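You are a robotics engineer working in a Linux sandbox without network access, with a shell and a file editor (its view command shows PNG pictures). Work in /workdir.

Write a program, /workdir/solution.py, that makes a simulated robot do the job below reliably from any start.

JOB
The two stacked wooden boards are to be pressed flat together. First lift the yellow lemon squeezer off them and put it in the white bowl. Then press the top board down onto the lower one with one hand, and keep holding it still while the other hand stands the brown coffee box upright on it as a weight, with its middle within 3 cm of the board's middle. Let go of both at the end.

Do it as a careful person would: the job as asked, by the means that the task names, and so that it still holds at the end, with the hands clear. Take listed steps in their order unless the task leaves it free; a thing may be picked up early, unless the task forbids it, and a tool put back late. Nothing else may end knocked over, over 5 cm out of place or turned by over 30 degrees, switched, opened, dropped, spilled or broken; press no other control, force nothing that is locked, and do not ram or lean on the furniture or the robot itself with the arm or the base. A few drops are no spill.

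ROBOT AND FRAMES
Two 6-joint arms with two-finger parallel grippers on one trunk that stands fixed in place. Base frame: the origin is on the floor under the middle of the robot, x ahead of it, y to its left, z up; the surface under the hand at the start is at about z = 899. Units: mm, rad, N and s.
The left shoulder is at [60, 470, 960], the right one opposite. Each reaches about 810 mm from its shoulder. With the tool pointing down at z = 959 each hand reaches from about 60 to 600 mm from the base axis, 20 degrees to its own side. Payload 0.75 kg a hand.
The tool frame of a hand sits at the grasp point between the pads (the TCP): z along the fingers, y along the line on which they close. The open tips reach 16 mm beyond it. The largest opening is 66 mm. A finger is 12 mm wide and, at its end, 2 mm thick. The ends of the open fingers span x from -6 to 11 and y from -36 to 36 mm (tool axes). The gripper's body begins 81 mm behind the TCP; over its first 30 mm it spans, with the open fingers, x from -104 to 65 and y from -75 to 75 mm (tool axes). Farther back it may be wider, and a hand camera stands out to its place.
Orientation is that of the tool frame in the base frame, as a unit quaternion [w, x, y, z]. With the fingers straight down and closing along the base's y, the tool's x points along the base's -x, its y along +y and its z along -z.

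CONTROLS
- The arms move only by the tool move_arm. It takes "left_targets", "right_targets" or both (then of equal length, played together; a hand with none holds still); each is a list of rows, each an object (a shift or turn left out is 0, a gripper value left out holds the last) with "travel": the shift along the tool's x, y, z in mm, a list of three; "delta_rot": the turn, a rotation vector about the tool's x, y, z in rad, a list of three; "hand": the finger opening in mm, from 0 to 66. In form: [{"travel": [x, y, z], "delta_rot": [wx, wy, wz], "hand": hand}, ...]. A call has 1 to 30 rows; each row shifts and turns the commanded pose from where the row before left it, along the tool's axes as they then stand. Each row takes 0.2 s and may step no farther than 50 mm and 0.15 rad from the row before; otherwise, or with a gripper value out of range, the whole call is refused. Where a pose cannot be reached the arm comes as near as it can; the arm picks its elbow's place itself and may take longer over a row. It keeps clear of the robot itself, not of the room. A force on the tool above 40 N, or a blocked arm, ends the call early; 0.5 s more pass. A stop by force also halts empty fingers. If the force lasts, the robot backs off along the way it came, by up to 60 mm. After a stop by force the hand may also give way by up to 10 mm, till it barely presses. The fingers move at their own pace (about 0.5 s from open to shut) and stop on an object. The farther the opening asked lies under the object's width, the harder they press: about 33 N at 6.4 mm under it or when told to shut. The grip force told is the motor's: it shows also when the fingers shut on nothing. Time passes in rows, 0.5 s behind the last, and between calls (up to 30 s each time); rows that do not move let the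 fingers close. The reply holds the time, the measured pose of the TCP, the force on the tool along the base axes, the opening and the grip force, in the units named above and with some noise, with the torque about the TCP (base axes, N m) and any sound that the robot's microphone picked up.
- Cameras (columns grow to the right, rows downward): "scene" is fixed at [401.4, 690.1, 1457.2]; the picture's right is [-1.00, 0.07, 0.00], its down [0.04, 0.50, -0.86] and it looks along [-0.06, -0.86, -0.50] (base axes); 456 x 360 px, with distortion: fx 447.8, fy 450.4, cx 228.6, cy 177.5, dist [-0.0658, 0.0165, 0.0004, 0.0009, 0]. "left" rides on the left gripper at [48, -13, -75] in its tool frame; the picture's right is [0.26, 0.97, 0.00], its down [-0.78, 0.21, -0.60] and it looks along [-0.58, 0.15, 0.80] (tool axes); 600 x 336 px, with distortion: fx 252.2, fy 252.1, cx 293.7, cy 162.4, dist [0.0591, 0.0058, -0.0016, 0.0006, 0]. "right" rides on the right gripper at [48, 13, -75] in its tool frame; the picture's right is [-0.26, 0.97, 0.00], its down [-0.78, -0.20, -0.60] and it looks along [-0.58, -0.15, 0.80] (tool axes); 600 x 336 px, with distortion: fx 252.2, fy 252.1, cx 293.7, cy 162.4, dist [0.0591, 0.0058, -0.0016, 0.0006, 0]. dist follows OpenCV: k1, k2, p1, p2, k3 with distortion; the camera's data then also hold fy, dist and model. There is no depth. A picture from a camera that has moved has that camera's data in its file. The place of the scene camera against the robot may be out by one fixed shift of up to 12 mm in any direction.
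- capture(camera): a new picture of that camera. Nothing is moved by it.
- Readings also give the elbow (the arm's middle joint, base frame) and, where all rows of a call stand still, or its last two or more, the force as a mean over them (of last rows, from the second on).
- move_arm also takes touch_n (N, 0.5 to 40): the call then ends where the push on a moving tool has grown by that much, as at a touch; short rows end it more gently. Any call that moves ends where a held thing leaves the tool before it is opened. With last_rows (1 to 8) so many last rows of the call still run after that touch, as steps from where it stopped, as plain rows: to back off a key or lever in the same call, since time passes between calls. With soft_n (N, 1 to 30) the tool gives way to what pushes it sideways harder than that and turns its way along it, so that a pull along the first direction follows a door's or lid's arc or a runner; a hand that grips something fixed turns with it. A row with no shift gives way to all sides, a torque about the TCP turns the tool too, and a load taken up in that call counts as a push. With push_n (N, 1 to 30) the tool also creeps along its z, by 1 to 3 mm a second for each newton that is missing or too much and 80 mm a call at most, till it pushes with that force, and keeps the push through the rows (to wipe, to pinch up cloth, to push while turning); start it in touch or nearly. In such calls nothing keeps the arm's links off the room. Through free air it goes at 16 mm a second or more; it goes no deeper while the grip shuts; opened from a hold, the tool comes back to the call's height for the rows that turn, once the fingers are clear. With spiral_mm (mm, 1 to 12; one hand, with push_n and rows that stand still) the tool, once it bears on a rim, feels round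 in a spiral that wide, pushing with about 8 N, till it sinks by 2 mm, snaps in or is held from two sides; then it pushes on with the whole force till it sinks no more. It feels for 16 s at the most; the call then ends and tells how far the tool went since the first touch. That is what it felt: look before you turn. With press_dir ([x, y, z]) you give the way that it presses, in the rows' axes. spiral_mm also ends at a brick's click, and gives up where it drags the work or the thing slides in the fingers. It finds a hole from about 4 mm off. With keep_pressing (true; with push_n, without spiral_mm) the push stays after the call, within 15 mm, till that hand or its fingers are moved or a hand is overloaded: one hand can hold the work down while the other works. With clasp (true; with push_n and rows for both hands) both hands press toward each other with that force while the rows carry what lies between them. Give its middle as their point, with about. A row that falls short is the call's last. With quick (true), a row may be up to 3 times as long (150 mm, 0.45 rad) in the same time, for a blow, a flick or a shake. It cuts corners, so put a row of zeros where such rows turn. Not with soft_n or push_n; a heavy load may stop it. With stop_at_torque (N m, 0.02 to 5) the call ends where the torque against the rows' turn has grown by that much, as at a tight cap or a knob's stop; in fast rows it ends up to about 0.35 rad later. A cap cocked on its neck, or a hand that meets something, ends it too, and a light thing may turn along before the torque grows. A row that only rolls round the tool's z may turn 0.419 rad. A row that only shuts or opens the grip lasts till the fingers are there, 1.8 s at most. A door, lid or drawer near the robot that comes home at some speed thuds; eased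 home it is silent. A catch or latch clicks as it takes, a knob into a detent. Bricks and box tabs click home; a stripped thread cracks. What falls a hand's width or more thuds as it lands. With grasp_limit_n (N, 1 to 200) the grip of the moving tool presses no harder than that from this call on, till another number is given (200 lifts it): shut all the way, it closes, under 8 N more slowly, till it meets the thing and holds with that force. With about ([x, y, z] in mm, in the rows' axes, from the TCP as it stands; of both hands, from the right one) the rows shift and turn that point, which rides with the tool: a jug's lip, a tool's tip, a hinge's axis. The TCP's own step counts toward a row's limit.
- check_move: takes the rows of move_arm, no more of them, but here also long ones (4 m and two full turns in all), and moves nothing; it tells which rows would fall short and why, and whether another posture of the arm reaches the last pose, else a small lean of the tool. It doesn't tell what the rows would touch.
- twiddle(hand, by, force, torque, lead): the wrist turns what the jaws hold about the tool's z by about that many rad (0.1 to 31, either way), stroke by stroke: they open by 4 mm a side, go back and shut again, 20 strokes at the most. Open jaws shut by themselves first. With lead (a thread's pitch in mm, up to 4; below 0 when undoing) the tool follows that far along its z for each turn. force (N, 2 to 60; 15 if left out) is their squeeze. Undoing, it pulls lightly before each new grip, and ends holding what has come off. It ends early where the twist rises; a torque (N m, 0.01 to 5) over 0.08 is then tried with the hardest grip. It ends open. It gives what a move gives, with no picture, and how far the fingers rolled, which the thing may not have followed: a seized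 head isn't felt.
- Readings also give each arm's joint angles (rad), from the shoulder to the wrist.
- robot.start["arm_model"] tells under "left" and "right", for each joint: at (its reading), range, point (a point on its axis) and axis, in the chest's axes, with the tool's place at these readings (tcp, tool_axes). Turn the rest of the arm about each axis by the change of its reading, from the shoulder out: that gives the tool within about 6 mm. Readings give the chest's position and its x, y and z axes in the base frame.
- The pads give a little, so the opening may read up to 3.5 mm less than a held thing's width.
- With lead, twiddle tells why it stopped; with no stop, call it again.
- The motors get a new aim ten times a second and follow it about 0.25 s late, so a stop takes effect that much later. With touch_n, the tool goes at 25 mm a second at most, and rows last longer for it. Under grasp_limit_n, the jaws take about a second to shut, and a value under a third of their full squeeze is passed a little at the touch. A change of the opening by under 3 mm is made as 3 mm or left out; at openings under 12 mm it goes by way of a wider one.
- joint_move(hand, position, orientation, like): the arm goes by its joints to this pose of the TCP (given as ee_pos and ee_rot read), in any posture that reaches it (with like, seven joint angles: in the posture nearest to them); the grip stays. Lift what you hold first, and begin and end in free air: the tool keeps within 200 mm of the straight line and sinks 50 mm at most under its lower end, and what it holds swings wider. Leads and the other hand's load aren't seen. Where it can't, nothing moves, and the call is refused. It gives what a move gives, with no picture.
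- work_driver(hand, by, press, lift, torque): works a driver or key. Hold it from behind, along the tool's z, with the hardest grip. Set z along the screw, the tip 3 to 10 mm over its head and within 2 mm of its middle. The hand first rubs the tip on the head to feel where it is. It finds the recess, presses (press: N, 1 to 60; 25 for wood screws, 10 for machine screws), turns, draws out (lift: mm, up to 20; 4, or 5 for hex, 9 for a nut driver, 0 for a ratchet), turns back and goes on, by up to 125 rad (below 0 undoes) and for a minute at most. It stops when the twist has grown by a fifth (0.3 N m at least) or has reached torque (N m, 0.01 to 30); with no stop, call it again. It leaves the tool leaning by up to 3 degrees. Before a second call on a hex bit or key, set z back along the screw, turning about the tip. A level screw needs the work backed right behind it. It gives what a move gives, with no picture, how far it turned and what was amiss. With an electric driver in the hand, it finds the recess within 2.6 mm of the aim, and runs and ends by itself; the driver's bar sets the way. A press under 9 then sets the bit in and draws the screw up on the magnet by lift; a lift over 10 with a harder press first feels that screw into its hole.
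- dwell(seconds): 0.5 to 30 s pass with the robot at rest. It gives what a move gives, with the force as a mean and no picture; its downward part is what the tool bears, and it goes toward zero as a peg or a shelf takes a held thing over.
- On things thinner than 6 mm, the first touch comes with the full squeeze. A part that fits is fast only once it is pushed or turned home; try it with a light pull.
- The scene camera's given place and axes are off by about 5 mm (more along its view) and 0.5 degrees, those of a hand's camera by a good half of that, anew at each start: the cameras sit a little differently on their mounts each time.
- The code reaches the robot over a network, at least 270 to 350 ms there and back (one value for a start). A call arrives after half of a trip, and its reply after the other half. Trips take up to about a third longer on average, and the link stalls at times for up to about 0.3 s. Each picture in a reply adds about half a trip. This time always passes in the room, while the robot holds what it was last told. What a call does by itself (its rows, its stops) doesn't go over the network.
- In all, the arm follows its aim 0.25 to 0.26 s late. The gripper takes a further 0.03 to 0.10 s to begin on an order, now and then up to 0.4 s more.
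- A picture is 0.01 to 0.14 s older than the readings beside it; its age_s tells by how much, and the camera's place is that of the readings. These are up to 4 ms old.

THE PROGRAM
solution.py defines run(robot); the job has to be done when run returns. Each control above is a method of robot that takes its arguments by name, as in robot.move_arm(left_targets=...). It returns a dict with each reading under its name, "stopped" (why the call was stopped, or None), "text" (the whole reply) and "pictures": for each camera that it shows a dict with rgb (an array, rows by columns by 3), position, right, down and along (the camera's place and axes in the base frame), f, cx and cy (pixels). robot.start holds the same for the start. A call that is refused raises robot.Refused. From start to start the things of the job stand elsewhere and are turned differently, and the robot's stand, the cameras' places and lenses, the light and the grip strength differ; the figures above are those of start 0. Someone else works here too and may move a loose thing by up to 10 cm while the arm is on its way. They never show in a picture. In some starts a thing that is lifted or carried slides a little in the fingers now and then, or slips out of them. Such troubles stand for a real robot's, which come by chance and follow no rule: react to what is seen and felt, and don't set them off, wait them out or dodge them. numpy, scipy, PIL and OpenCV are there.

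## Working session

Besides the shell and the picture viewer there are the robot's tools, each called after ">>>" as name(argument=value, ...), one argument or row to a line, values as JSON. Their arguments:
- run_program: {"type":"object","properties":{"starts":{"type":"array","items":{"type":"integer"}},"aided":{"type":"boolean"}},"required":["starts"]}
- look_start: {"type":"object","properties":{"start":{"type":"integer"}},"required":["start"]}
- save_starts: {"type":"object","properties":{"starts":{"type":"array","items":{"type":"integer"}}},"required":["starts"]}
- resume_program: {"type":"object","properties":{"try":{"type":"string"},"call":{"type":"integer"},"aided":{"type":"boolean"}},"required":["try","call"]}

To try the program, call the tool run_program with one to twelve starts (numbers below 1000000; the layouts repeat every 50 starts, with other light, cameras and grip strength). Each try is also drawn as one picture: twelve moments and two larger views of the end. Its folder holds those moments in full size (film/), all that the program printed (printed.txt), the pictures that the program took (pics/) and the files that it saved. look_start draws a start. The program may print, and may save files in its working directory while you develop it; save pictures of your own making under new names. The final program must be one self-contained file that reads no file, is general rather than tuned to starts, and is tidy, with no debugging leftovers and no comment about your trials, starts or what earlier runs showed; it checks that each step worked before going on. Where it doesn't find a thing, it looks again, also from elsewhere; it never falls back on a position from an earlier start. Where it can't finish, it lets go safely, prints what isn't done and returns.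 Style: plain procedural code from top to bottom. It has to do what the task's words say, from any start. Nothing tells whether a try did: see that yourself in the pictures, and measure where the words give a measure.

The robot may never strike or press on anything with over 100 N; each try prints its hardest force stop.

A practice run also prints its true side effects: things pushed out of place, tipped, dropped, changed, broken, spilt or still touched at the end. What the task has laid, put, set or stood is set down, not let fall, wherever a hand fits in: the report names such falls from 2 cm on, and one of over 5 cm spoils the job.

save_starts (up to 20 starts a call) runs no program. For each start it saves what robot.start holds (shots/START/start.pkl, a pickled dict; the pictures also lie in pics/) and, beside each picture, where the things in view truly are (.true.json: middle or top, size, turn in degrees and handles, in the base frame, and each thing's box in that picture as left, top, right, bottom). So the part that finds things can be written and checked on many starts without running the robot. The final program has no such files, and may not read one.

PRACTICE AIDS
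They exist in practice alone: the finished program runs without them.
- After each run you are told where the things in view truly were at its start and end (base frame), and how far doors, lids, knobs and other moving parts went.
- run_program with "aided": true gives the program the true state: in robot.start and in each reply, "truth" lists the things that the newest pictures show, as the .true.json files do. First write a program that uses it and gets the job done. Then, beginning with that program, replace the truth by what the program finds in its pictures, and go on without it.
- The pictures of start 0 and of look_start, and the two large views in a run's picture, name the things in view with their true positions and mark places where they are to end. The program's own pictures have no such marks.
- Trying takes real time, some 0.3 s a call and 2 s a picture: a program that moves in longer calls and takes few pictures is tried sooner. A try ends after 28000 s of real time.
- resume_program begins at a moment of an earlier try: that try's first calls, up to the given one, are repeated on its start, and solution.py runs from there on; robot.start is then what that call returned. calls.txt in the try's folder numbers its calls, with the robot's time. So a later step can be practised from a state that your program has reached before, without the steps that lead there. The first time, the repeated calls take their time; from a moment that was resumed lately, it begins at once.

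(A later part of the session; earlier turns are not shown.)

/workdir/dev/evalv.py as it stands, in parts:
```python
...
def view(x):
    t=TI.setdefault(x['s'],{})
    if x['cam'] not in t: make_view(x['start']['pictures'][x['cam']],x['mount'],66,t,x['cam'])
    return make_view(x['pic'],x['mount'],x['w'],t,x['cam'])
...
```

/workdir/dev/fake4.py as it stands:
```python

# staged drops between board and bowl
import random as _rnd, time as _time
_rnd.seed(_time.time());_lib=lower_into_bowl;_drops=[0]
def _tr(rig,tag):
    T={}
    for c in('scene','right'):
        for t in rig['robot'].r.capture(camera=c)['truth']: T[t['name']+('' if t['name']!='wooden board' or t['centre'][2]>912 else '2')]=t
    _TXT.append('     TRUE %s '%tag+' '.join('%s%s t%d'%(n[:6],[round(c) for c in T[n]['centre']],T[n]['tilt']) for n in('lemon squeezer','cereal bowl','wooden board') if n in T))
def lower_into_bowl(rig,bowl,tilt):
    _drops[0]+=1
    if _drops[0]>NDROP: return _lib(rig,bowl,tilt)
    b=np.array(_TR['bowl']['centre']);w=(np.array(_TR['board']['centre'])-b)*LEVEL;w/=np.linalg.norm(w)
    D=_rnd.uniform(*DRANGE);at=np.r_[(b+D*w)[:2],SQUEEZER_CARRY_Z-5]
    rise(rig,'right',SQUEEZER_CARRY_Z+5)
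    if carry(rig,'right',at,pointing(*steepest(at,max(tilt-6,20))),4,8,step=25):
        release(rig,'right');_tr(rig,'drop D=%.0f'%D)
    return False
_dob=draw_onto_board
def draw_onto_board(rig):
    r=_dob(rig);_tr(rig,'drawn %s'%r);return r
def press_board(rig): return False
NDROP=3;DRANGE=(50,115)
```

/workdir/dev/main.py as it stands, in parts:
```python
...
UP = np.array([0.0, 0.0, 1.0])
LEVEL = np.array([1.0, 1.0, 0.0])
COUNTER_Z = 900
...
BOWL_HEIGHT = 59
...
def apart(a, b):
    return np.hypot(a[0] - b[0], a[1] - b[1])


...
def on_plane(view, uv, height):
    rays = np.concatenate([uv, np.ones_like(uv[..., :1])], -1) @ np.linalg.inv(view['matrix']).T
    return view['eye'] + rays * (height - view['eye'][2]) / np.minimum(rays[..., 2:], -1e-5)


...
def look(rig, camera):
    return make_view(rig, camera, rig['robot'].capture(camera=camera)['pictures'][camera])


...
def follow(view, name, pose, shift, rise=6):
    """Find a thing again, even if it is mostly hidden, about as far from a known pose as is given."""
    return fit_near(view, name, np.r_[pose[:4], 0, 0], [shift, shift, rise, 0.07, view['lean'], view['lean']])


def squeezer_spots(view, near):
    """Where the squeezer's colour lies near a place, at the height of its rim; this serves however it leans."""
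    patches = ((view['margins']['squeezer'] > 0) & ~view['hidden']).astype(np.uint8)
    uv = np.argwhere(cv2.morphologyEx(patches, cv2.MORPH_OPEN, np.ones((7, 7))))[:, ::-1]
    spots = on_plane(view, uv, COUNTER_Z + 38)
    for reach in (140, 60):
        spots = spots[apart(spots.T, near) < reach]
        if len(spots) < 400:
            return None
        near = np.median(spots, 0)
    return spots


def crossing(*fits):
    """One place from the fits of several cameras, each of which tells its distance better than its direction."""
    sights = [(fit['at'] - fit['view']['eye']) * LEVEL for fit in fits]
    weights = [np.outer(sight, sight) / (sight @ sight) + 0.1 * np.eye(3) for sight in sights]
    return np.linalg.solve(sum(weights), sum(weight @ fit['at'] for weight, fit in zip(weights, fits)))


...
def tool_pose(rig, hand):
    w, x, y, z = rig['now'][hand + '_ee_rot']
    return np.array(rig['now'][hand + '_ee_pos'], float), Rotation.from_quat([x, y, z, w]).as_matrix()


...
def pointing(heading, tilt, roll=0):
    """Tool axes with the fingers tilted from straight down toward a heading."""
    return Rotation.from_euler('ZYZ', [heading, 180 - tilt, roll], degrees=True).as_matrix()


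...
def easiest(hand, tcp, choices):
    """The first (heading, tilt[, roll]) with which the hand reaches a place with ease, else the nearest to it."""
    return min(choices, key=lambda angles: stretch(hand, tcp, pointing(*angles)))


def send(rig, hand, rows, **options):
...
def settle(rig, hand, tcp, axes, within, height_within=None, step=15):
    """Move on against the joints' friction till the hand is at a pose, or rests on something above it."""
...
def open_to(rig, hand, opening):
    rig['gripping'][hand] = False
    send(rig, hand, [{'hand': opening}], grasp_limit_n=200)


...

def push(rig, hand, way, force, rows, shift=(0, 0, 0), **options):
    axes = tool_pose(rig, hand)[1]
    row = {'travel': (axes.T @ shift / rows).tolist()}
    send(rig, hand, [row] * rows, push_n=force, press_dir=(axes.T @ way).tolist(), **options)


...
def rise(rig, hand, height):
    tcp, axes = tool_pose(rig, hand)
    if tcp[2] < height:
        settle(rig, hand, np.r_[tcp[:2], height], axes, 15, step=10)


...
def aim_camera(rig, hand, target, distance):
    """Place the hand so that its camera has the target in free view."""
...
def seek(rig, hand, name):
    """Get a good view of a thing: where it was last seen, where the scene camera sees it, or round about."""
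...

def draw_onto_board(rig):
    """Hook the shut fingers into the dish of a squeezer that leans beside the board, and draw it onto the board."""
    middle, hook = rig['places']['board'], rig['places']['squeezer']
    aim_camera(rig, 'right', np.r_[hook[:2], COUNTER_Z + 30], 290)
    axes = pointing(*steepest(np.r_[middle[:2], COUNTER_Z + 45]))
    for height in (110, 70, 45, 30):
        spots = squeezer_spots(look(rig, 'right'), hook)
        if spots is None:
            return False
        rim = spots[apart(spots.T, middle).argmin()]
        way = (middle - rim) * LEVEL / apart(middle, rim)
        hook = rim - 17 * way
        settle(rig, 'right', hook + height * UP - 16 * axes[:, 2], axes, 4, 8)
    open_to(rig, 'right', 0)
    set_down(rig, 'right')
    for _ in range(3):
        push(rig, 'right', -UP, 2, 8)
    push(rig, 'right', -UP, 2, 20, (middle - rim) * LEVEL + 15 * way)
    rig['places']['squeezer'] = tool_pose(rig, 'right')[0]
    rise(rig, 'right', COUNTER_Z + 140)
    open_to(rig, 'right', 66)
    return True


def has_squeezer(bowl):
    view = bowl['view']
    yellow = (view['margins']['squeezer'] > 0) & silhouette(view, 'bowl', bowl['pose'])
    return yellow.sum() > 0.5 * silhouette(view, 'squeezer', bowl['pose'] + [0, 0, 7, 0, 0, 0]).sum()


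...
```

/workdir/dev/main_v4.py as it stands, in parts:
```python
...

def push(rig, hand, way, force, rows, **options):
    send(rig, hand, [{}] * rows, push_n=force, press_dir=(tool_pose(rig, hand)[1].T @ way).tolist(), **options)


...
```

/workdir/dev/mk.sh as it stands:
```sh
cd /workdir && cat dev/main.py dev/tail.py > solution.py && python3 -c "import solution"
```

View /workdir/dev/t.png

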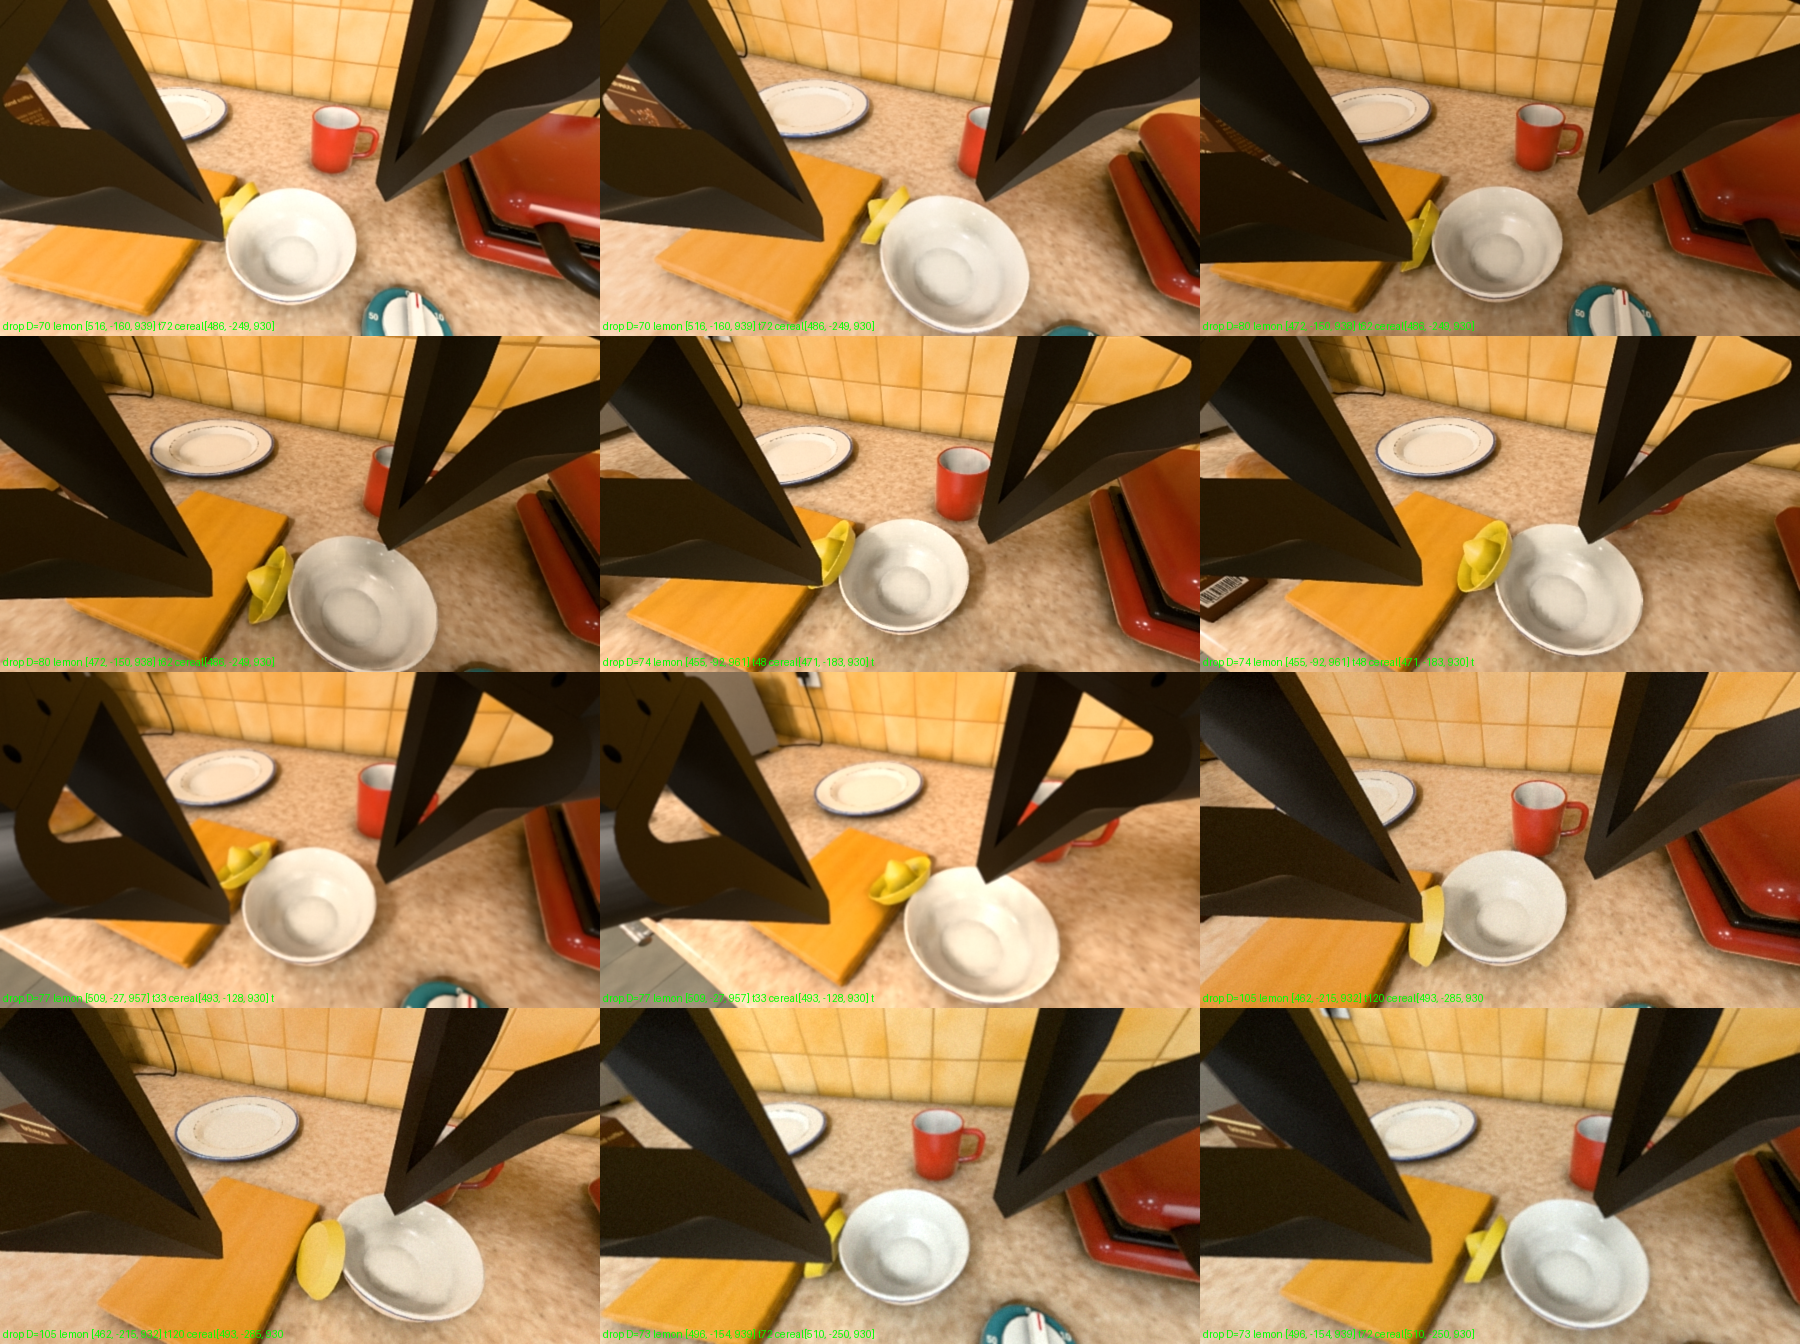

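```bash
cd /workdir && cp dev/main.py dev/main_drag.py && python3 - <<'E'
s=open('dev/main.py').read()
a=s.index('def squeezer_spots');b=s.index('def crossing')
s=s[:a]+'''def squeezer_patch(view, near):
    """The places of the squeezer's colour near a place; this serves however the squeezer leans."""
    patches = ((view['margins']['squeezer'] > 0) & ~view['hidden']).astype(np.uint8)
    uv = np.argwhere(cv2.morphologyEx(patches, cv2.MORPH_OPEN, np.ones((5, 5))))[:, ::-1]
    spots = on_plane(view, uv, COUNTER_Z + 45)
    return spots[apart(spots.T, near) < 135]


'''+s[b:]
s=s.replace('''def push(rig, hand, way, force, rows, shift=(0, 0, 0), **options):
    axes = tool_pose(rig, hand)[1]
    row = {'travel': (axes.T @ shift / rows).tolist()}
    send(rig, hand, [row] * rows, push_n=force, press_dir=(axes.T @ way).tolist(), **options)
''','''def push(rig, hand, way, force, rows, **options):
    send(rig, hand, [{}] * rows, push_n=force, press_dir=(tool_pose(rig, hand)[1].T @ way).tolist(), **options)
''')
a=s.index('def draw_onto_board');b=s.index('def has_squeezer')
s=s[:a]+'''def lift_over_rim(rig, bowl):
    """Pinch the raised edge of a squeezer that leans on the bowl, and lay it in; False if none leans there."""
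    aim_camera(rig, 'right', bowl['at'] + [0, 70, 45], 290)
    for above in (70, 35, 4):
        bowl = follow(look(rig, 'right'), 'bowl', bowl['pose'], 12)
        patch = squeezer_patch(bowl['view'], bowl['at']) if bowl else []
        if len(patch) < 300:
            return False
        outward = (np.median(patch, 0) - bowl['at']) * LEVEL
        outward /= np.linalg.norm(outward)
        tips = bowl['at'] + 74 * outward + (BOWL_HEIGHT + above) * UP
        heading = np.degrees(np.arctan2(outward[1], outward[0])) - 90
        axes = pointing(*easiest('right', tips, [(heading, tilt) for tilt in range(20, 56, 2)]))
        open_to(rig, 'right', 40)
        settle(rig, 'right', tips - 16 * axes[:, 2], axes, 3, step=10)
    grip(rig, 'right', 15)
    over = tips - 16 * axes[:, 2] + 80 * UP
    settle(rig, 'right', over, axes, 8, step=10)
    settle(rig, 'right', over - 108 * outward, axes, 4, 8)
    for _ in range(3):
        push(rig, 'right', -UP, 3, 14)
    release(rig, 'right')
    rig['places']['squeezer'] = bowl['at']
    rise(rig, 'right', COUNTER_Z + 140)
    open_to(rig, 'right', 66)
    return True


'''+s[b:]
s=s.replace('draw_onto_board','lift_over_rim').replace('not lift_over_rim(rig)','not lift_over_rim(rig, bowl)')
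open('dev/main.py','w').write(s)
t=open('dev/tail.py').read().replace('draw_onto_board','lift_over_rim');open('dev/tail.py','w').write(t)
f=open('dev/fake4.py').read()
f=f.replace('''_dob=draw_onto_board
def draw_onto_board(rig):
    r=_dob(rig);_tr(rig,'drawn %s'%r);return r''','''_dob=lift_over_rim
def lift_over_rim(rig,bowl):
    _tr(rig,'before');r=_dob(rig,bowl);_tr(rig,'lifted %s'%r);return r
_rel=release
def release(rig,hand):
    _tr(rig,'release');_rel(rig,hand)
_grip=grip
def grip(rig,hand,f):
    _grip(rig,hand,f);_tr(rig,'gripped')''').replace('NDROP=3;DRANGE=(50,115)','NDROP=1;DRANGE=(68,90)')
open('dev/fake4.py','w').write(f)
E
sh dev/mk.sh && cat dev/fake4.py >> solution.py && python3 -c "import solution"
```

```text
(no output)
```

>>> run_program(
  starts=[90,140,70,84],
  aided=true,
)

```text
start 90: the program ran to its end; ended at 160 s after 125 calls; force stops 0; side effects: none; picture: runs/035_start90/film.png
truly, at the start (base frame, mm): lemon squeezer middle [490.0, -50.0, 942.0], turned 90.0 degrees; cereal bowl middle [486.0, -249.0, 930.0], turned -88.0 degrees; wooden board middle [490.0, -50.0, 918.0], turned 180.0 degrees; ground coffee box middle [538.0, 160.0, 970.0], turned 90.0 degrees; wooden board middle [490.0, -50.0, 906.0], turned 180.0 degrees; kitchen timer dial middle [438.0, -380.0, 932.0], turned to 0.0 degrees (shut 0.0, open 327.0); kitchen timer middle [438.0, -380.0, 912.0], turned -90.0 degrees; bread roll middle [518.0, 280.0, 923.0]; egg middle [411.0, 460.0, 924.0], turned -121.0 degrees; red mug middle [700.0, -279.0, 946.0], turned -85.0 degrees
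truly, at the end (base frame, mm): lemon squeezer middle [479.0, -246.0, 925.0], turned 52.0 degrees; cereal bowl middle [480.0, -247.0, 930.0], turned -90.0 degrees; wooden board middle [490.0, -49.0, 918.0], turned -180.0 degrees; ground coffee box middle [538.0, 160.0, 970.0], turned 90.0 degrees; kitchen timer dial middle [438.0, -380.0, 932.0], turned to 0.0 degrees (shut 0.0, open 327.0); kitchen timer middle [438.0, -380.0, 912.0], turned -90.0 degrees; egg middle [411.0, 460.0, 924.0], turned -121.0 degrees; wooden board middle [490.0, -49.0, 906.0], turned -180.0 degrees; small egg tray middle [408.0, 480.0, 911.0], turned -90.0 degrees; egg middle [412.0, 507.0, 924.0], turned -154.0 degrees; bread roll middle [518.0, 280.0, 923.0]; red mug middle [700.0, -279.0, 946.0], turned -85.0 degrees; dishwasher start button middle [340.0, 400.0, 771.0], slid to -0.0 (shut 0.0, open 2.0); sandwich press plate middle [651.0, -600.0, 993.0], turned to -0.0 degrees (shut 0.0, open 100.0)
truly, parts that move: kitchen timer dial turns from 0 (shut) to 327 (open) degrees: 0 at the start, 0 to 0 on the way, 0 at the end; dishwasher start button slides from 0 (shut) to 2 (open) mm: -0 at the start, -0 to -0 on the way, -0 at the end; sandwich press plate turns from 0 (shut) to 100 (open) degrees: -0 at the start, -0 to -0 on the way, -0 at the end; cloth drawer slides from 0 (shut) to 408 (open) mm: -0 at the start, -0 to -0 on the way, -0 at the end
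Not done: press the top board down
Not done: stand the coffee box on the middle of the board

start 140: the program ran to its end; ended at 173 s after 134 calls; force stops 0; side effects: none; picture: runs/035_start140/film.png
truly, at the start (base frame, mm): lemon squeezer middle [490.0, -50.0, 942.0], turned 90.0 degrees; cereal bowl middle [486.0, -249.0, 930.0], turned -88.0 degrees; wooden board middle [490.0, -50.0, 918.0], turned 180.0 degrees; ground coffee box middle [538.0, 160.0, 970.0], turned 90.0 degrees; wooden board middle [490.0, -50.0, 906.0], turned 180.0 degrees; kitchen timer dial middle [438.0, -380.0, 932.0], turned to 0.0 degrees (shut 0.0, open 327.0); bread roll middle [518.0, 280.0, 923.0]; kitchen timer middle [438.0, -380.0, 912.0], turned -90.0 degrees; egg middle [411.0, 460.0, 924.0], turned -121.0 degrees
truly, at the end (base frame, mm): lemon squeezer middle [468.0, -244.0, 925.0], turned 69.0 degrees; cereal bowl middle [468.0, -244.0, 930.0], turned -92.0 degrees; wooden board middle [490.0, -49.0, 918.0], turned 180.0 degrees; ground coffee box middle [538.0, 160.0, 970.0], turned 90.0 degrees; kitchen timer dial middle [438.0, -380.0, 932.0], turned to 0.0 degrees (shut 0.0, open 327.0); kitchen timer middle [438.0, -380.0, 912.0], turned -90.0 degrees; egg middle [411.0, 460.0, 924.0], turned -121.0 degrees; small egg tray middle [408.0, 480.0, 911.0], turned -90.0 degrees; egg middle [412.0, 507.0, 924.0], turned -154.0 degrees; wooden board middle [490.0, -49.0, 906.0], turned 180.0 degrees; bread roll middle [518.0, 280.0, 923.0]; red mug middle [700.0, -279.0, 946.0], turned -85.0 degrees; mini oven timer dial middle [501.0, 568.0, 994.0], turned to -0.0 degrees (shut 0.0, open 270.0); dishwasher start button middle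 [340.0, 400.0, 771.0], slid to -0.0 (shut 0.0, open 2.0); sandwich press plate middle [651.0, -600.0, 993.0], turned to -0.0 degrees (shut 0.0, open 100.0)
truly, parts that move: kitchen timer dial turns from 0 (shut) to 327 (open) degrees: 0 at the start, 0 to 0 on the way, 0 at the end; mini oven timer dial turns from 0 (shut) to 270 (open) degrees: -0 at the start, -0 to -0 on the way, -0 at the end; dishwasher start button slides from 0 (shut) to 2 (open) mm: -0 at the start, -0 to -0 on the way, -0 at the end; sandwich press plate turns from 0 (shut) to 100 (open) degrees: -0 at the start, -0 to -0 on the way, -0 at the end; cloth drawer slides from 0 (shut) to 408 (open) mm: -0 at the start, -0 to -0 on the way, -0 at the end
Not done: press the top board down
Not done: stand the coffee box on the middle of the board

start 70: the program ran to its end; ended at 161 s after 119 calls; force stops 0; side effects: none; picture: runs/035_start70/film.png
truly, at the start (base frame, mm): lemon squeezer middle [440.0, 0.0, 942.0], turned 90.0 degrees; cereal bowl middle [471.0, -183.0, 930.0], turned 73.0 degrees; wooden board middle [440.0, 0.0, 918.0], turned 180.0 degrees; ground coffee box middle [322.0, 177.0, 970.0], turned 90.0 degrees; wooden board middle [440.0, 0.0, 906.0], turned 180.0 degrees; kitchen timer dial middle [388.0, -330.0, 932.0], turned to 0.0 degrees (shut 0.0, open 327.0); kitchen timer middle [388.0, -330.0, 912.0], turned -90.0 degrees; bread roll middle [468.0, 330.0, 923.0]; red mug middle [650.0, -229.0, 946.0], turned -85.0 degrees
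truly, at the end (base frame, mm): lemon squeezer middle [461.0, -181.0, 925.0], turned 67.0 degrees; cereal bowl middle [463.0, -180.0, 930.0], turned 70.0 degrees; wooden board middle [439.0, 9.0, 918.0], turned -179.0 degrees; ground coffee box middle [322.0, 177.0, 970.0], turned 90.0 degrees; kitchen timer dial middle [388.0, -330.0, 932.0], turned to 0.0 degrees (shut 0.0, open 327.0); kitchen timer middle [388.0, -330.0, 912.0], turned -90.0 degrees; egg middle [361.0, 510.0, 924.0], turned -121.0 degrees; wooden board middle [440.0, 1.0, 906.0], turned -180.0 degrees; bread roll middle [468.0, 330.0, 923.0]; red mug middle [650.0, -229.0, 946.0], turned -85.0 degrees; small egg tray middle [358.0, 530.0, 911.0], turned -90.0 degrees; egg middle [362.0, 557.0, 924.0], turned -154.0 degrees; dishwasher start button middle [290.0, 450.0, 771.0], slid to -0.0 (shut 0.0, open 2.0); sandwich press plate middle [601.0, -550.0, 993.0], turned to -0.0 degrees (shut 0.0, open 100.0); sandwich press middle [624.0, -550.0, 934.0], turned -90.0 degrees
truly, parts that move: kitchen timer dial turns from 0 (shut) to 327 (open) degrees: 0 at the start, 0 to 0 on the way, 0 at the end; dishwasher start button slides from 0 (shut) to 2 (open) mm: -0 at the start, -0 to -0 on the way, -0 at the end; sandwich press plate turns from 0 (shut) to 100 (open) degrees: -0 at the start, -0 to -0 on the way, -0 at the end; cloth drawer slides from 0 (shut) to 408 (open) mm: -0 at the start, -0 to -0 on the way, -0 at the end
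Not done: press the top board down
Not done: stand the coffee box on the middle of the board

start 84: the program ran to its end; ended at 162 s after 117 calls; force stops 0; side effects: none; picture: runs/035_start84/film.png
truly, at the start (base frame, mm): lemon squeezer middle [490.0, -50.0, 942.0], turned 90.0 degrees; cereal bowl middle [510.0, -250.0, 930.0], turned 90.0 degrees; wooden board middle [490.0, -50.0, 918.0], turned 180.0 degrees; ground coffee box middle [531.0, 151.0, 970.0], turned 90.0 degrees; kitchen timer dial middle [438.0, -380.0, 932.0], turned to 0.0 degrees (shut 0.0, open 327.0); kitchen timer middle [438.0, -380.0, 912.0], turned -90.0 degrees; wooden board middle [490.0, -50.0, 906.0], turned 180.0 degrees; bread roll middle [518.0, 280.0, 923.0]; egg middle [411.0, 460.0, 924.0], turned -121.0 degrees; red mug middle [700.0, -279.0, 946.0], turned -85.0 degrees
truly, at the end (base frame, mm): lemon squeezer middle [509.0, -246.0, 925.0], turned -11.0 degrees; cereal bowl middle [509.0, -246.0, 930.0], turned 92.0 degrees; wooden board middle [489.0, -43.0, 918.0], turned 179.0 degrees; ground coffee box middle [531.0, 151.0, 970.0], turned 90.0 degrees; kitchen timer dial middle [438.0, -380.0, 932.0], turned to 0.0 degrees (shut 0.0, open 327.0); kitchen timer middle [438.0, -380.0, 912.0], turned -90.0 degrees; egg middle [411.0, 460.0, 924.0], turned -121.0 degrees; small egg tray middle [408.0, 480.0, 911.0], turned -90.0 degrees; egg middle [412.0, 507.0, 924.0], turned -154.0 degrees; wooden board middle [489.0, -44.0, 906.0], turned 179.0 degrees; red mug middle [700.0, -279.0, 946.0], turned -85.0 degrees; mini oven temperature dial middle [501.0, 568.0, 1092.0], turned to -0.0 degrees (shut 0.0, open 270.0); bread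 roll middle [518.0, 280.0, 923.0]; mini oven timer dial middle [501.0, 568.0, 994.0], turned to -0.0 degrees (shut 0.0, open 270.0); dishwasher start button middle [340.0, 400.0, 771.0], slid to -0.0 (shut 0.0, open 2.0); sandwich press plate middle [651.0, -600.0, 993.0], turned to -0.0 degrees (shut 0.0, open 100.0)
truly, parts that move: kitchen timer dial turns from 0 (shut) to 327 (open) degrees: 0 at the start, 0 to 0 on the way, 0 at the end; mini oven temperature dial turns from 0 (shut) to 270 (open) degrees: -0 at the start, -0 to -0 on the way, -0 at the end; mini oven timer dial turns from 0 (shut) to 270 (open) degrees: -0 at the start, -0 to -0 on the way, -0 at the end; dishwasher start button slides from 0 (shut) to 2 (open) mm: -0 at the start, -0 to -0 on the way, -0 at the end; sandwich press plate turns from 0 (shut) to 100 (open) degrees: -0 at the start, -0 to -0 on the way, -0 at the end; cloth drawer slides from 0 (shut) to 408 (open) mm: -0 at the start, -0 to -0 on the way, -0 at the end
Not done: press the top board down
Not done: stand the coffee box on the middle of the board
```

```bash
cd /workdir; ls runs | tail -5; for s in 90 140 70 84; do echo == $s; grep -n "TRUE\|lift_over_rim" runs/035_start$s/trace.txt | sed 's/<[a-z_]*:[0-9]*//' | cut -c1-150; done
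```

```text
034_start90
035_start140
035_start70
035_start84
035_start90
== 90
34:     TRUE gripped lemon [494, -51, 942] t0 cereal[486, -249, 930] t0 wooden[490, -50, 918] t0
38:     TRUE release lemon [491, -180, 1002] t0 cereal[486, -249, 930] t0 wooden[490, -50, 918] t0
40:     TRUE drop D=68 lemon [477, -147, 938] t59 cereal[486, -249, 930] t0 wooden[490, -50, 918] t0
91:     TRUE before lemon [477, -147, 938] t59 cereal[486, -249, 930] t0 wooden[490, -50, 918] t0
92:51   mv r t67 lift_over_rim:561 [397, -210, 1117] F[15, 13, 9] w65.9   
93:52 cap right lift_over_rim:563 squeezer[477, -147, 938] t59 box[538, 160, 970] t0
95:53   mv r t68 lift_over_rim:572 [395, -212, 1116] F[12, 9, 6] w39.9   
96:54   mv r t72 lift_over_rim:573 [456, -179, 1061] F[2, 0, 6] w39.9   
97:55   mv r t73 lift_over_rim:573 [457, -174, 1041] F[-8, -8, -4] w39.9   
98:56   mv r t74 lift_over_rim:573 [457, -174, 1040] F[-13, -10, -7] w39.9   
99:57   mv r t75 lift_over_rim:573 [457, -174, 1042] F[-10, -9, -7] w39.9   
100:58 cap right lift_over_rim:563 squeezer[477, -147, 938] t59 box[538, 160, 970] t0
102:59   mv r t76 lift_over_rim:572 [457, -174, 1042] F[-7, -7, -6] w39.9   
103:60   mv r t78 lift_over_rim:573 [467, -174, 1016] F[2, 2, 7] w39.9   
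104:61   mv r t79 lift_over_rim:573 [466, -176, 1006] F[1, 2, 6] w39.9   
105:62 cap right lift_over_rim:563 squeezer[477, -147, 938] t59 box[538, 160, 970] t0
107:63   mv r t81 lift_over_rim:572 [466, -176, 1006] F[1, 2, 5] w39.9   
108:64   mv r t82 lift_over_rim:573 [465, -178, 973] F[2, 3, 7] w39.9   
110:65   mv r t88 lift_over_rim:574 [466, -180, 970] F[3, 3, 7] w13.0   
111:     TRUE gripped lemon [475, -147, 940] t62 cereal[484, -246, 930] t1 wooden[490, -50, 918] t0
112:66   mv r t92 lift_over_rim:576 [466, -179, 1034] F[-4, -5, -10] w8.2   
113:67   mv r t93 lift_over_rim:576 [465, -176, 1047] F[-1, -2, -10] w8.2   
114:68   mv r t96 lift_over_rim:577 [476, -283, 1057] F[17, 10, 6] w8.2   
115:69   mv r t99 lift_over_rim:579 [475, -283, 1030] F[13, 6, 5] w8.2 push  
116:70   mv r t103 lift_over_rim:579 [474, -283, 1006] F[5, 3, 6] w8.2 push  
117:71   mv r t106 lift_over_rim:579 [475, -283, 976] F[3, 2, 6] w8.2 push  
118:     TRUE release lemon [481, -250, 949] t55 cereal[484, -246, 930] t0 wooden[490, -49, 918] t0
119:72   mv r t109 lift_over_rim:580 [475, -284, 976] F[2, 0, 4] w16.2   
120:73   mv r t111 rise:431 [475, -285, 1020] F[0, -1, -9] w16.2   
121:74   mv r t112 rise:431 [475, -284, 1040] F[2, 1, -6] w16.2   
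122:75   mv r t114 lift_over_rim:583 [475, -283, 1042] F[0, 0, -8] w65.9   
123:     TRUE lifted True lemon [484, -245, 925] t0 cereal[484, -246, 930] t0 wooden[490, -49, 918] t0
145:     TRUE gripped lemon [485, -246, 925] t0 cereal[484, -246, 930] t0 wooden[490, -49, 918] t0
155:     TRUE release lemon [481, -245, 926] t3 cereal[483, -246, 930] t0 wooden[490, -49, 918] t0
== 140
44:     TRUE gripped lemon [527, -46, 942] t0 cereal[486, -249, 930] t0 wooden[490, -50, 918] t0
48:     TRUE release lemon [492, -162, 1001] t2 cereal[486, -249, 930] t0 wooden[490, -50, 918] t0
50:     TRUE drop D=86 lemon [472, -148, 938] t58 cereal[486, -249, 930] t0 wooden[490, -50, 918] t0
101:     TRUE before lemon [472, -148, 938] t58 cereal[486, -249, 930] t0 wooden[490, -50, 918] t0
102:59   mv r t82 lift_over_rim:561 [382, -218, 1121] F[-7, -4, -9] w65.5   
103:60 cap right lift_over_rim:563 squeezer[472, -148, 938] t58 box[538, 160, 970] t0
105:61   mv r t83 lift_over_rim:572 [382, -218, 1122] F[-2, -1, -4] w39.8   
106:62   mv r t87 lift_over_rim:573 [453, -176, 1056] F[0, -2, 5] w39.8   
107:63   mv r t88 lift_over_rim:573 [452, -175, 1044] F[2, 1, 7] w39.8   
108:64 cap right lift_over_rim:563 squeezer[472, -148, 938] t58 box[538, 160, 970] t0
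110:65   mv r t89 lift_over_rim:572 [451, -175, 1043] F[-3, -3, 2] w39.8   
111:66   mv r t91 lift_over_rim:573 [465, -174, 1006] F[-1, -1, 5] w39.8   
112:67 cap right lift_over_rim:563 squeezer[472, -148, 938] t58 box[538, 160, 970] t0
114:68   mv r t93 lift_over_rim:572 [465, -174, 1006] F[-2, -2, 4] w39.8   
115:69   mv r t94 lift_over_rim:573 [467, -176, 975] F[1, 3, 6] w39.8   
117:70   mv r t98 lift_over_rim:574 [467, -179, 973] F[-6, -5, 0] w9.4   
118:     TRUE gripped lemon [473, -147, 944] t59 cereal[480, -245, 930] t1 wooden[490, -49, 918] t0
119:71   mv r t101 lift_over_rim:576 [467, -177, 1037] F[-6, -5, -9] w8.6   
120:72   mv r t102 lift_over_rim:576 [467, -177, 1048] F[0, -1, -10] w8.6   
121:73   mv r t105 lift_over_rim:577 [474, -281, 1060] F[16, 9, 6] w8.6   
122:74   mv r t106 lift_over_rim:577 [471, -286, 1054] F[17, 9, 6] w8.6   
123:75   mv r t109 lift_over_rim:579 [471, -286, 1028] F[11, 5, 5] w8.6 push  
124:76   mv r t113 lift_over_rim:579 [470, -286, 1004] F[4, 4, 6] w8.6 push  
125:77   mv r t117 lift_over_rim:579 [470, -286, 975] F[2, 1, 7] w8.6 push  
126:     TRUE release lemon [474, -255, 946] t58 cereal[478, -243, 930] t0 wooden[490, -49, 918] t0
127:78   mv r t118 lift_over_rim:580 [470, -287, 974] F[0, 0, 4] w16.4   
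128:79   mv r t121 rise:431 [469, -288, 1020] F[0, 0, -9] w16.4   
129:80   mv r t122 rise:431 [471, -287, 1040] F[0, -2, -10] w16.4   
130:81   mv r t124 lift_over_rim:583 [471, -287, 1041] F[5, 2, -4] w65.9   
131:     TRUE lifted True lemon [478, -242, 925] t0 cereal[478, -243, 930] t0 wooden[490, -49, 918] t0
156:     TRUE gripped lemon [475, -244, 925] t0 cereal[475, -244, 930] t0 wooden[490, -49, 918] t0
166:     TRUE release lemon [464, -242, 932] t4 cereal[471, -247, 930] t0 wooden[490, -49, 918] t0
== 70
31:     TRUE gripped lemon [442, 0, 942] t0 cereal[471, -183, 930] t0 wooden[440, 0, 918] t0
35:     TRUE release lemon [462, -117, 1001] t0 cereal[471, -183, 930] t0 wooden[440, 0, 918] t0
37:     TRUE drop D=69 lemon [454, -92, 959] t53 cereal[471, -183, 930] t0 wooden[440, 0, 918] t0
88:     TRUE before lemon [454, -92, 959] t53 cereal[471, -183, 930] t0 wooden[440, 0, 918] t0
89:49   mv r t71 lift_over_rim:561 [381, -162, 1126] F[-12, -14, -13] w65.5   
90:50 cap right lift_over_rim:563 squeezer[454, -92, 959] t53 box[322, 177, 970] t0
92:51   mv r t73 lift_over_rim:572 [381, -161, 1127] F[-12, -14, -13] w39.4   
93:52   mv r t76 lift_over_rim:573 [448, -105, 1045] F[-15, -16, -8] w39.4   
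94:53 cap right lift_over_rim:563 squeezer[454, -92, 959] t53 box[322, 177, 970] t0
96:54   mv r t78 lift_over_rim:572 [449, -104, 1045] F[-13, -14, -8] w39.4   
97:55   mv r t80 lift_over_rim:573 [463, -103, 1012] F[0, 0, 4] w39.4   
98:56   mv r t81 lift_over_rim:573 [464, -104, 1006] F[2, 3, 4] w39.4   
99:57 cap right lift_over_rim:563 squeezer[454, -92, 959] t53 box[322, 177, 970] t0
101:58   mv r t82 lift_over_rim:572 [464, -104, 1006] F[-3, -1, 1] w39.4   
102:59   mv r t84 lift_over_rim:573 [464, -106, 974] F[7, 8, 5] w39.6   
104:60   mv r t87 lift_over_rim:574 [466, -109, 973] F[-5, -6, -2] w18.9  STOP stopped in row 1 (right hand): the held thing left the tool; the comman
105:     TRUE gripped lemon [452, -82, 962] t56 cereal[469, -181, 930] t0 wooden[439, 9, 918] t0
106:61   mv r t90 lift_over_rim:576 [460, -106, 1058] F[-16, -19, -11] w10.1   
107:62   mv r t93 lift_over_rim:577 [460, -210, 1045] F[16, 14, 6] w10.1   
108:63   mv r t94 lift_over_rim:577 [458, -213, 1056] F[13, 12, 4] w10.1   
109:64   mv r t98 lift_over_rim:579 [458, -214, 1026] F[12, 10, 4] w10.1 push  
110:65   mv r t102 lift_over_rim:579 [457, -214, 1000] F[8, 5, 5] w10.1 push  
111:66   mv r t105 lift_over_rim:579 [457, -215, 973] F[2, 2, 6] w10.1 push  
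112:     TRUE release lemon [442, -186, 957] t63 cereal[466, -181, 930] t0 wooden[439, 9, 918] t0
113:67   mv r t108 lift_over_rim:580 [457, -215, 972] F[-6, -6, -3] w18.0   
114:68   mv r t110 rise:431 [457, -216, 1020] F[-1, 0, -8] w18.0   
115:69   mv r t112 rise:431 [458, -216, 1039] F[1, -2, -10] w18.0   
116:70   mv r t113 lift_over_rim:583 [457, -216, 1041] F[0, 0, -7] w66.1   
117:     TRUE lifted True lemon [467, -180, 925] t0 cereal[466, -181, 930] t0 wooden[439, 9, 918] t0
137:     TRUE gripped lemon [466, -180, 925] t0 cereal[467, -181, 930] t0 wooden[439, 9, 918] t0
147:     TRUE release lemon [462, -180, 925] t0 cereal[463, -181, 930] t0 wooden[439, 9, 918] t0
== 84
30:     TRUE gripped lemon [492, -52, 942] t0 cereal[510, -250, 930] t0 wooden[490, -50, 918] t0
34:     TRUE release lemon [500, -172, 1004] t0 cereal[510, -250, 930] t0 wooden[490, -50, 918] t0
36:     TRUE drop D=79 lemon [473, -155, 938] t58 cereal[510, -250, 930] t0 wooden[490, -50, 918] t0
87:     TRUE before lemon [473, -155, 938] t58 cereal[510, -250, 930] t0 wooden[490, -50, 918] t0
88:48   mv r t72 lift_over_rim:561 [412, -224, 1131] F[-15, -9, -12] w66.0   
89:49 cap right lift_over_rim:563 squeezer[473, -155, 938] t58 box[531, 151, 970] t0
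91:50   mv r t73 lift_over_rim:572 [412, -224, 1131] F[-13, -8, -10] w40.0   
92:51   mv r t76 lift_over_rim:573 [466, -183, 1052] F[2, 0, 7] w40.0   
93:52   mv r t78 lift_over_rim:573 [467, -182, 1046] F[2, 1, 6] w40.0   
94:53 cap right lift_over_rim:563 squeezer[473, -155, 938] t58 box[531, 151, 970] t0
96:54   mv r t79 lift_over_rim:572 [467, -182, 1045] F[2, 0, 6] w40.0   
97:55   mv r t81 lift_over_rim:573 [481, -178, 1008] F[2, 1, 6] w40.0   
98:56 cap right lift_over_rim:563 squeezer[473, -155, 938] t58 box[531, 151, 970] t0
100:57   mv r t82 lift_over_rim:572 [481, -178, 1008] F[2, 0, 6] w40.0   
101:58   mv r t84 lift_over_rim:573 [479, -179, 977] F[2, 2, 7] w40.0   
103:59   mv r t88 lift_over_rim:574 [478, -179, 974] F[2, 1, 6] w7.0   
104:     TRUE gripped lemon [467, -150, 946] t49 cereal[507, -245, 933] t5 wooden[489, -43, 918] t0
105:60   mv r t91 lift_over_rim:576 [480, -178, 1042] F[-6, -3, -9] w6.9   
106:61   mv r t93 lift_over_rim:576 [480, -178, 1050] F[2, 3, -6] w6.9   
107:62   mv r t95 lift_over_rim:577 [506, -284, 1061] F[18, 9, 8] w6.9   
108:63   mv r t99 lift_over_rim:579 [506, -284, 1030] F[15, 6, 4] w6.9 push  
109:64   mv r t102 lift_over_rim:579 [506, -284, 1004] F[6, 3, 5] w6.9 push  
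110:65   mv r t106 lift_over_rim:579 [506, -284, 973] F[2, 2, 6] w6.9 push  
111:     TRUE release lemon [495, -254, 944] t48 cereal[509, -246, 930] t0 wooden[489, -43, 918] t0
112:66   mv r t109 lift_over_rim:580 [505, -285, 972] F[-6, -4, -4] w14.9   
113:67   mv r t111 rise:431 [507, -286, 1019] F[1, 0, -8] w14.9   
114:68   mv r t113 rise:431 [505, -285, 1041] F[1, -1, -9] w14.9   
115:69   mv r t114 lift_over_rim:583 [505, -285, 1042] F[5, 2, -4] w66.0   
116:     TRUE lifted True lemon [510, -245, 925] t0 cereal[509, -246, 930] t0 wooden[489, -43, 918] t0
135:     TRUE gripped lemon [510, -245, 925] t0 cereal[509, -246, 930] t0 wooden[489, -43, 918] t0
145:     TRUE release lemon [507, -247, 927] t3 cereal[509, -246, 930] t0 wooden[489, -43, 918] t0
```

```bash
cd /workdir && md5sum dev/main.py dev/main_v4.py solution.py && diff dev/main_v4.py dev/main.py
```

```text
f6df17307ae290a28ef38d47e617a620  dev/main.py
7b0c51fffc854be8c846aeb4f7a2c1d4  dev/main_v4.py
7c0e5149ef891c5e23e99f8ce8ab2687  solution.py
302a303,310
> def squeezer_patch(view, near):
>     """The places of the squeezer's colour near a place; this serves however the squeezer leans."""
>     patches = ((view['margins']['squeezer'] > 0) & ~view['hidden']).astype(np.uint8)
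>     uv = np.argwhere(cv2.morphologyEx(patches, cv2.MORPH_OPEN, np.ones((5, 5))))[:, ::-1]
>     spots = on_plane(view, uv, COUNTER_Z + 45)
>     return spots[apart(spots.T, near) < 135]
> 
> 
486a495,499
> def steepest(place, least_tilt=20):
>     """The heading and the least tilt with which the right hand gets to a place with ease."""
>     return easiest('right', place, [(bearing('right', place), tilt) for tilt in range(least_tilt, 56, 2)])
> 
> 
489,490c502
<     place = squeezer['at'] + SQUEEZER_GRIP_HEIGHT * UP
<     heading, tilt = easiest('right', place, [(bearing('right', place), tilt) for tilt in range(20, 56, 2)])
---
>     heading, tilt = steepest(squeezer['at'] + SQUEEZER_GRIP_HEIGHT * UP)
507c519
<     axes = pointing(*easiest('right', over, [(bearing('right', over), t) for t in range(max(tilt - 12, 20), 56, 2)]))
---
>     axes = pointing(*steepest(over, max(tilt - 12, 20)))
546a559,586
> def lift_over_rim(rig, bowl):
>     """Pinch the raised edge of a squeezer that leans on the bowl, and lay it in; False if none leans there."""
>     aim_camera(rig, 'right', bowl['at'] + [0, 70, 45], 290)
>     for above in (70, 35, 4):
>         bowl = follow(look(rig, 'right'), 'bowl', bowl['pose'], 12)
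>         patch = squeezer_patch(bowl['view'], bowl['at']) if bowl else []
>         if len(patch) < 300:
>             return False
>         outward = (np.median(patch, 0) - bowl['at']) * LEVEL
>         outward /= np.linalg.norm(outward)
>         tips = bowl['at'] + 74 * outward + (BOWL_HEIGHT + above) * UP
>         heading = np.degrees(np.arctan2(outward[1], outward[0])) - 90
>         axes = pointing(*easiest('right', tips, [(heading, tilt) for tilt in range(20, 56, 2)]))
>         open_to(rig, 'right', 40)
>         settle(rig, 'right', tips - 16 * axes[:, 2], axes, 3, step=10)
>     grip(rig, 'right', 15)
>     over = tips - 16 * axes[:, 2] + 80 * UP
>     settle(rig, 'right', over, axes, 8, step=10)
>     settle(rig, 'right', over - 108 * outward, axes, 4, 8)
>     for _ in range(3):
>         push(rig, 'right', -UP, 3, 14)
>     release(rig, 'right')
>     rig['places']['squeezer'] = bowl['at']
>     rise(rig, 'right', COUNTER_Z + 140)
>     open_to(rig, 'right', 66)
>     return True
> 
> 
556,558c596,603
<     for _ in range(8):
<         squeezer = bowl and seek(rig, 'right', 'squeezer')
<         if not squeezer:
---
>     for _ in range(10):
>         if not bowl:
>             return False
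>         squeezer = seek(rig, 'right', 'squeezer')
>         laid = False
>         if squeezer and not 45 < apart(squeezer['at'], bowl['at']) < 105:
>             laid = move_squeezer(rig, squeezer, bowl)
>         elif has_squeezer(bowl) or not lift_over_rim(rig, bowl):
560d604
<         laid = move_squeezer(rig, squeezer, bowl)
```

```bash
cd /workdir && python3 - <<'E'
import glob,re,collections
for f in sorted(glob.glob('runs/03[45]*/trace.txt')):
    t=open(f).read().split('\n');st=collections.OrderedDict()
    for i,l in enumerate(t):
        m=re.match(r'\d+ cap right seek.*squeezer(\[.*?\]) t(\d+)',l)
        if m and 'find squeezer' in t[i+1] and int(m[2])>10:
            st.setdefault((m[1],m[2]),[]).append('-' if 'None' in t[i+1] else re.search(r'score (\S+)',t[i+1])[1])
    print(f)
    for k,v in st.items(): print('   ',k,' '.join(v))
E
sed -n 85,141p runs/034_start71/trace.txt | cut -c1-150 | grep -v "mv r"
```

```text
runs/034_start140/trace.txt
    ('[470, -151, 938]', '62') - - - - - - - - -
    ('[467, -153, 938]', '63') - - - - - - - - -
    ('[558, -185, 939]', '70') - - - - - - - - -
    ('[491, -158, 939]', '62') - - - - - - - - -
    ('[482, -154, 938]', '58') - - - - - - - - -
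runs/034_start70/trace.txt
    ('[455, -92, 961]', '48') - - - - - - - - -
runs/034_start71/trace.txt
    ('[509, -27, 957]', '33') - - - - - - - - -
runs/034_start82/trace.txt
    ('[462, -215, 932]', '120') - - - - - - - - -
    ('[454, -219, 930]', '123') - - - - - - - - -
    ('[463, -194, 938]', '63') - - - - - - - - -
    ('[472, -168, 917]', '148') - - - - - - - - -
    ('[481, -172, 917]', '148') - - 0.61 - - - - - -
    ('[482, -169, 917]', '148') - - - - - - - - -
    ('[472, -170, 917]', '148') - - 0.69
runs/034_start84/trace.txt
    ('[496, -154, 939]', '72') - - - - - - - - -
    ('[474, -154, 936]', '45') - - - - - - - - -
    ('[486, -64, 917]', '148') - - - - - - 0.60 - -
    ('[479, -91, 917]', '148') - - - - - - - - -
    ('[481, -112, 917]', '148') - - - - - - - - -
    ('[509, -118, 917]', '148') - - 0.67
runs/034_start90/trace.txt
    ('[516, -160, 939]', '72') - - - - - - - - -
    ('[508, -159, 939]', '72') - - - - - - - - -
    ('[504, -161, 939]', '77') - - - - - - - - -
    ('[500, -151, 938]', '59') - - - - - - - - -
    ('[487, -149, 938]', '60') - - - - - - - - -
    ('[495, -151, 938]', '60') - - - - - - - - -
    ('[485, -149, 938]', '60') - - - - - - - - -
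runs/035_start140/trace.txt
    ('[472, -148, 938]', '58') - - - - - - - - -
runs/035_start70/trace.txt
    ('[454, -92, 959]', '53') - - - - - - - - -
runs/035_start84/trace.txt
    ('[473, -155, 938]', '58') - - - - - - - - -
runs/035_start90/trace.txt
    ('[477, -147, 938]', '59') - - - - - - - - -
     TRUE drop D=77 lemon [509, -27, 957] t33 cereal[493, -128, 930] t0 wooden[490, 50, 918] t0
58 cap right seek:468<put_squeezer_in_bowl:608 squeezer[509, -27, 957] t33 box[361, 285, 970] t0
58     find bowl at [ 490 -136  901] yaw 8 lean [ 0.4 -1.1] seen 0.91 score 0.93 err [-3 -8  1]
60 cap right seek:468<put_squeezer_in_bowl:602 squeezer[509, -27, 957] t33 box[361, 285, 970] t0
60     find squeezer None
61 cap scene seek:471<put_squeezer_in_bowl:602 squeezer[509, -27, 957] t33 box[361, 285, 970] t0
61     find squeezer at [521 -75 913] yaw 10 lean [-0.1 -0. ] seen 1.00 score 0.70 err [ 12 -48  -3]
63 cap right seek:468<put_squeezer_in_bowl:602 squeezer[509, -27, 957] t33 box[361, 285, 970] t0
63     find squeezer None
64 cap scene seek:471<put_squeezer_in_bowl:602 squeezer[509, -27, 957] t33 box[361, 285, 970] t0
64     find squeezer at [520 -75 914] yaw -5 lean [-0.1 -0. ] seen 1.00 score 0.67 err [ 11 -48  -2]
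66 cap right seek:468<put_squeezer_in_bowl:602 squeezer[509, -27, 957] t33 box[361, 285, 970] t0
66     find squeezer None
67 cap scene seek:471<put_squeezer_in_bowl:602 squeezer[509, -27, 957] t33 box[361, 285, 970] t0
67     find squeezer at [520 -75 914] yaw 6 lean [-0.1 -0. ] seen 1.00 score 0.66 err [ 11 -48  -2]
69 cap right seek:468<put_squeezer_in_bowl:602 squeezer[509, -27, 957] t33 box[361, 285, 970] t0
69     find squeezer None
70 cap scene seek:471<put_squeezer_in_bowl:602 squeezer[509, -27, 957] t33 box[361, 285, 970] t0
70     find squeezer at [520 -75 914] yaw 11 lean [-0.1 -0. ] seen 1.00 score 0.67 err [ 11 -48  -2]
72 cap right seek:468<put_squeezer_in_bowl:602 squeezer[509, -27, 957] t33 box[361, 285, 970] t0
72     find squeezer None
73 cap scene seek:471<put_squeezer_in_bowl:602 squeezer[509, -27, 957] t33 box[361, 285, 970] t0
73     find squeezer None
75 cap right seek:468<put_squeezer_in_bowl:602 squeezer[509, -27, 957] t33 box[361, 285, 970] t0
75     find squeezer None
76 cap scene seek:471<put_squeezer_in_bowl:602 squeezer[509, -27, 957] t33 box[361, 285, 970] t0
76     find squeezer at [521 -76 913] yaw -4 lean [-0.1 -0. ] seen 1.00 score 0.66 err [ 12 -49  -3]
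78 cap right seek:468<put_squeezer_in_bowl:602 squeezer[509, -27, 957] t33 box[361, 285, 970] t0
78     find squeezer None
79 cap scene seek:471<put_squeezer_in_bowl:602 squeezer[509, -27, 957] t33 box[361, 285, 970] t0
79     find squeezer at [521 -76 913] yaw -5 lean [-0.1  0. ] seen 1.00 score 0.73 err [ 12 -49  -3]
81 cap right seek:468<put_squeezer_in_bowl:602 squeezer[509, -27, 957] t33 box[361, 285, 970] t0
81     find squeezer None
82 cap scene seek:471<put_squeezer_in_bowl:602 squeezer[509, -27, 957] t33 box[361, 285, 970] t0
82     find squeezer at [521 -76 913] yaw -5 lean [-0.1 -0. ] seen 1.00 score 0.66 err [ 12 -49  -3]
84 cap right seek:468<put_squeezer_in_bowl:602 squeezer[509, -27, 957] t33 box[361, 285, 970] t0
84     find squeezer None
85 cap scene seek:471<put_squeezer_in_bowl:602 squeezer[509, -27, 957] t33 box[361, 285, 970] t0
85     find squeezer None
87 cap right draw_onto_board:572<draw_onto_board:843 squeezer[509, -27, 957] t33 box[361, 285, 970] t0
89 cap right draw_onto_board:572<draw_onto_board:843 squeezer[509, -27, 957] t33 box[361, 285, 970] t0
     TRUE drawn False lemon [509, -27, 957] t33 cereal[493, -128, 930] t0 wooden[490, 50, 918] t0
     PEEK before back_off [([509.0, -27.0, 957.0], 92.0, 33)]
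```

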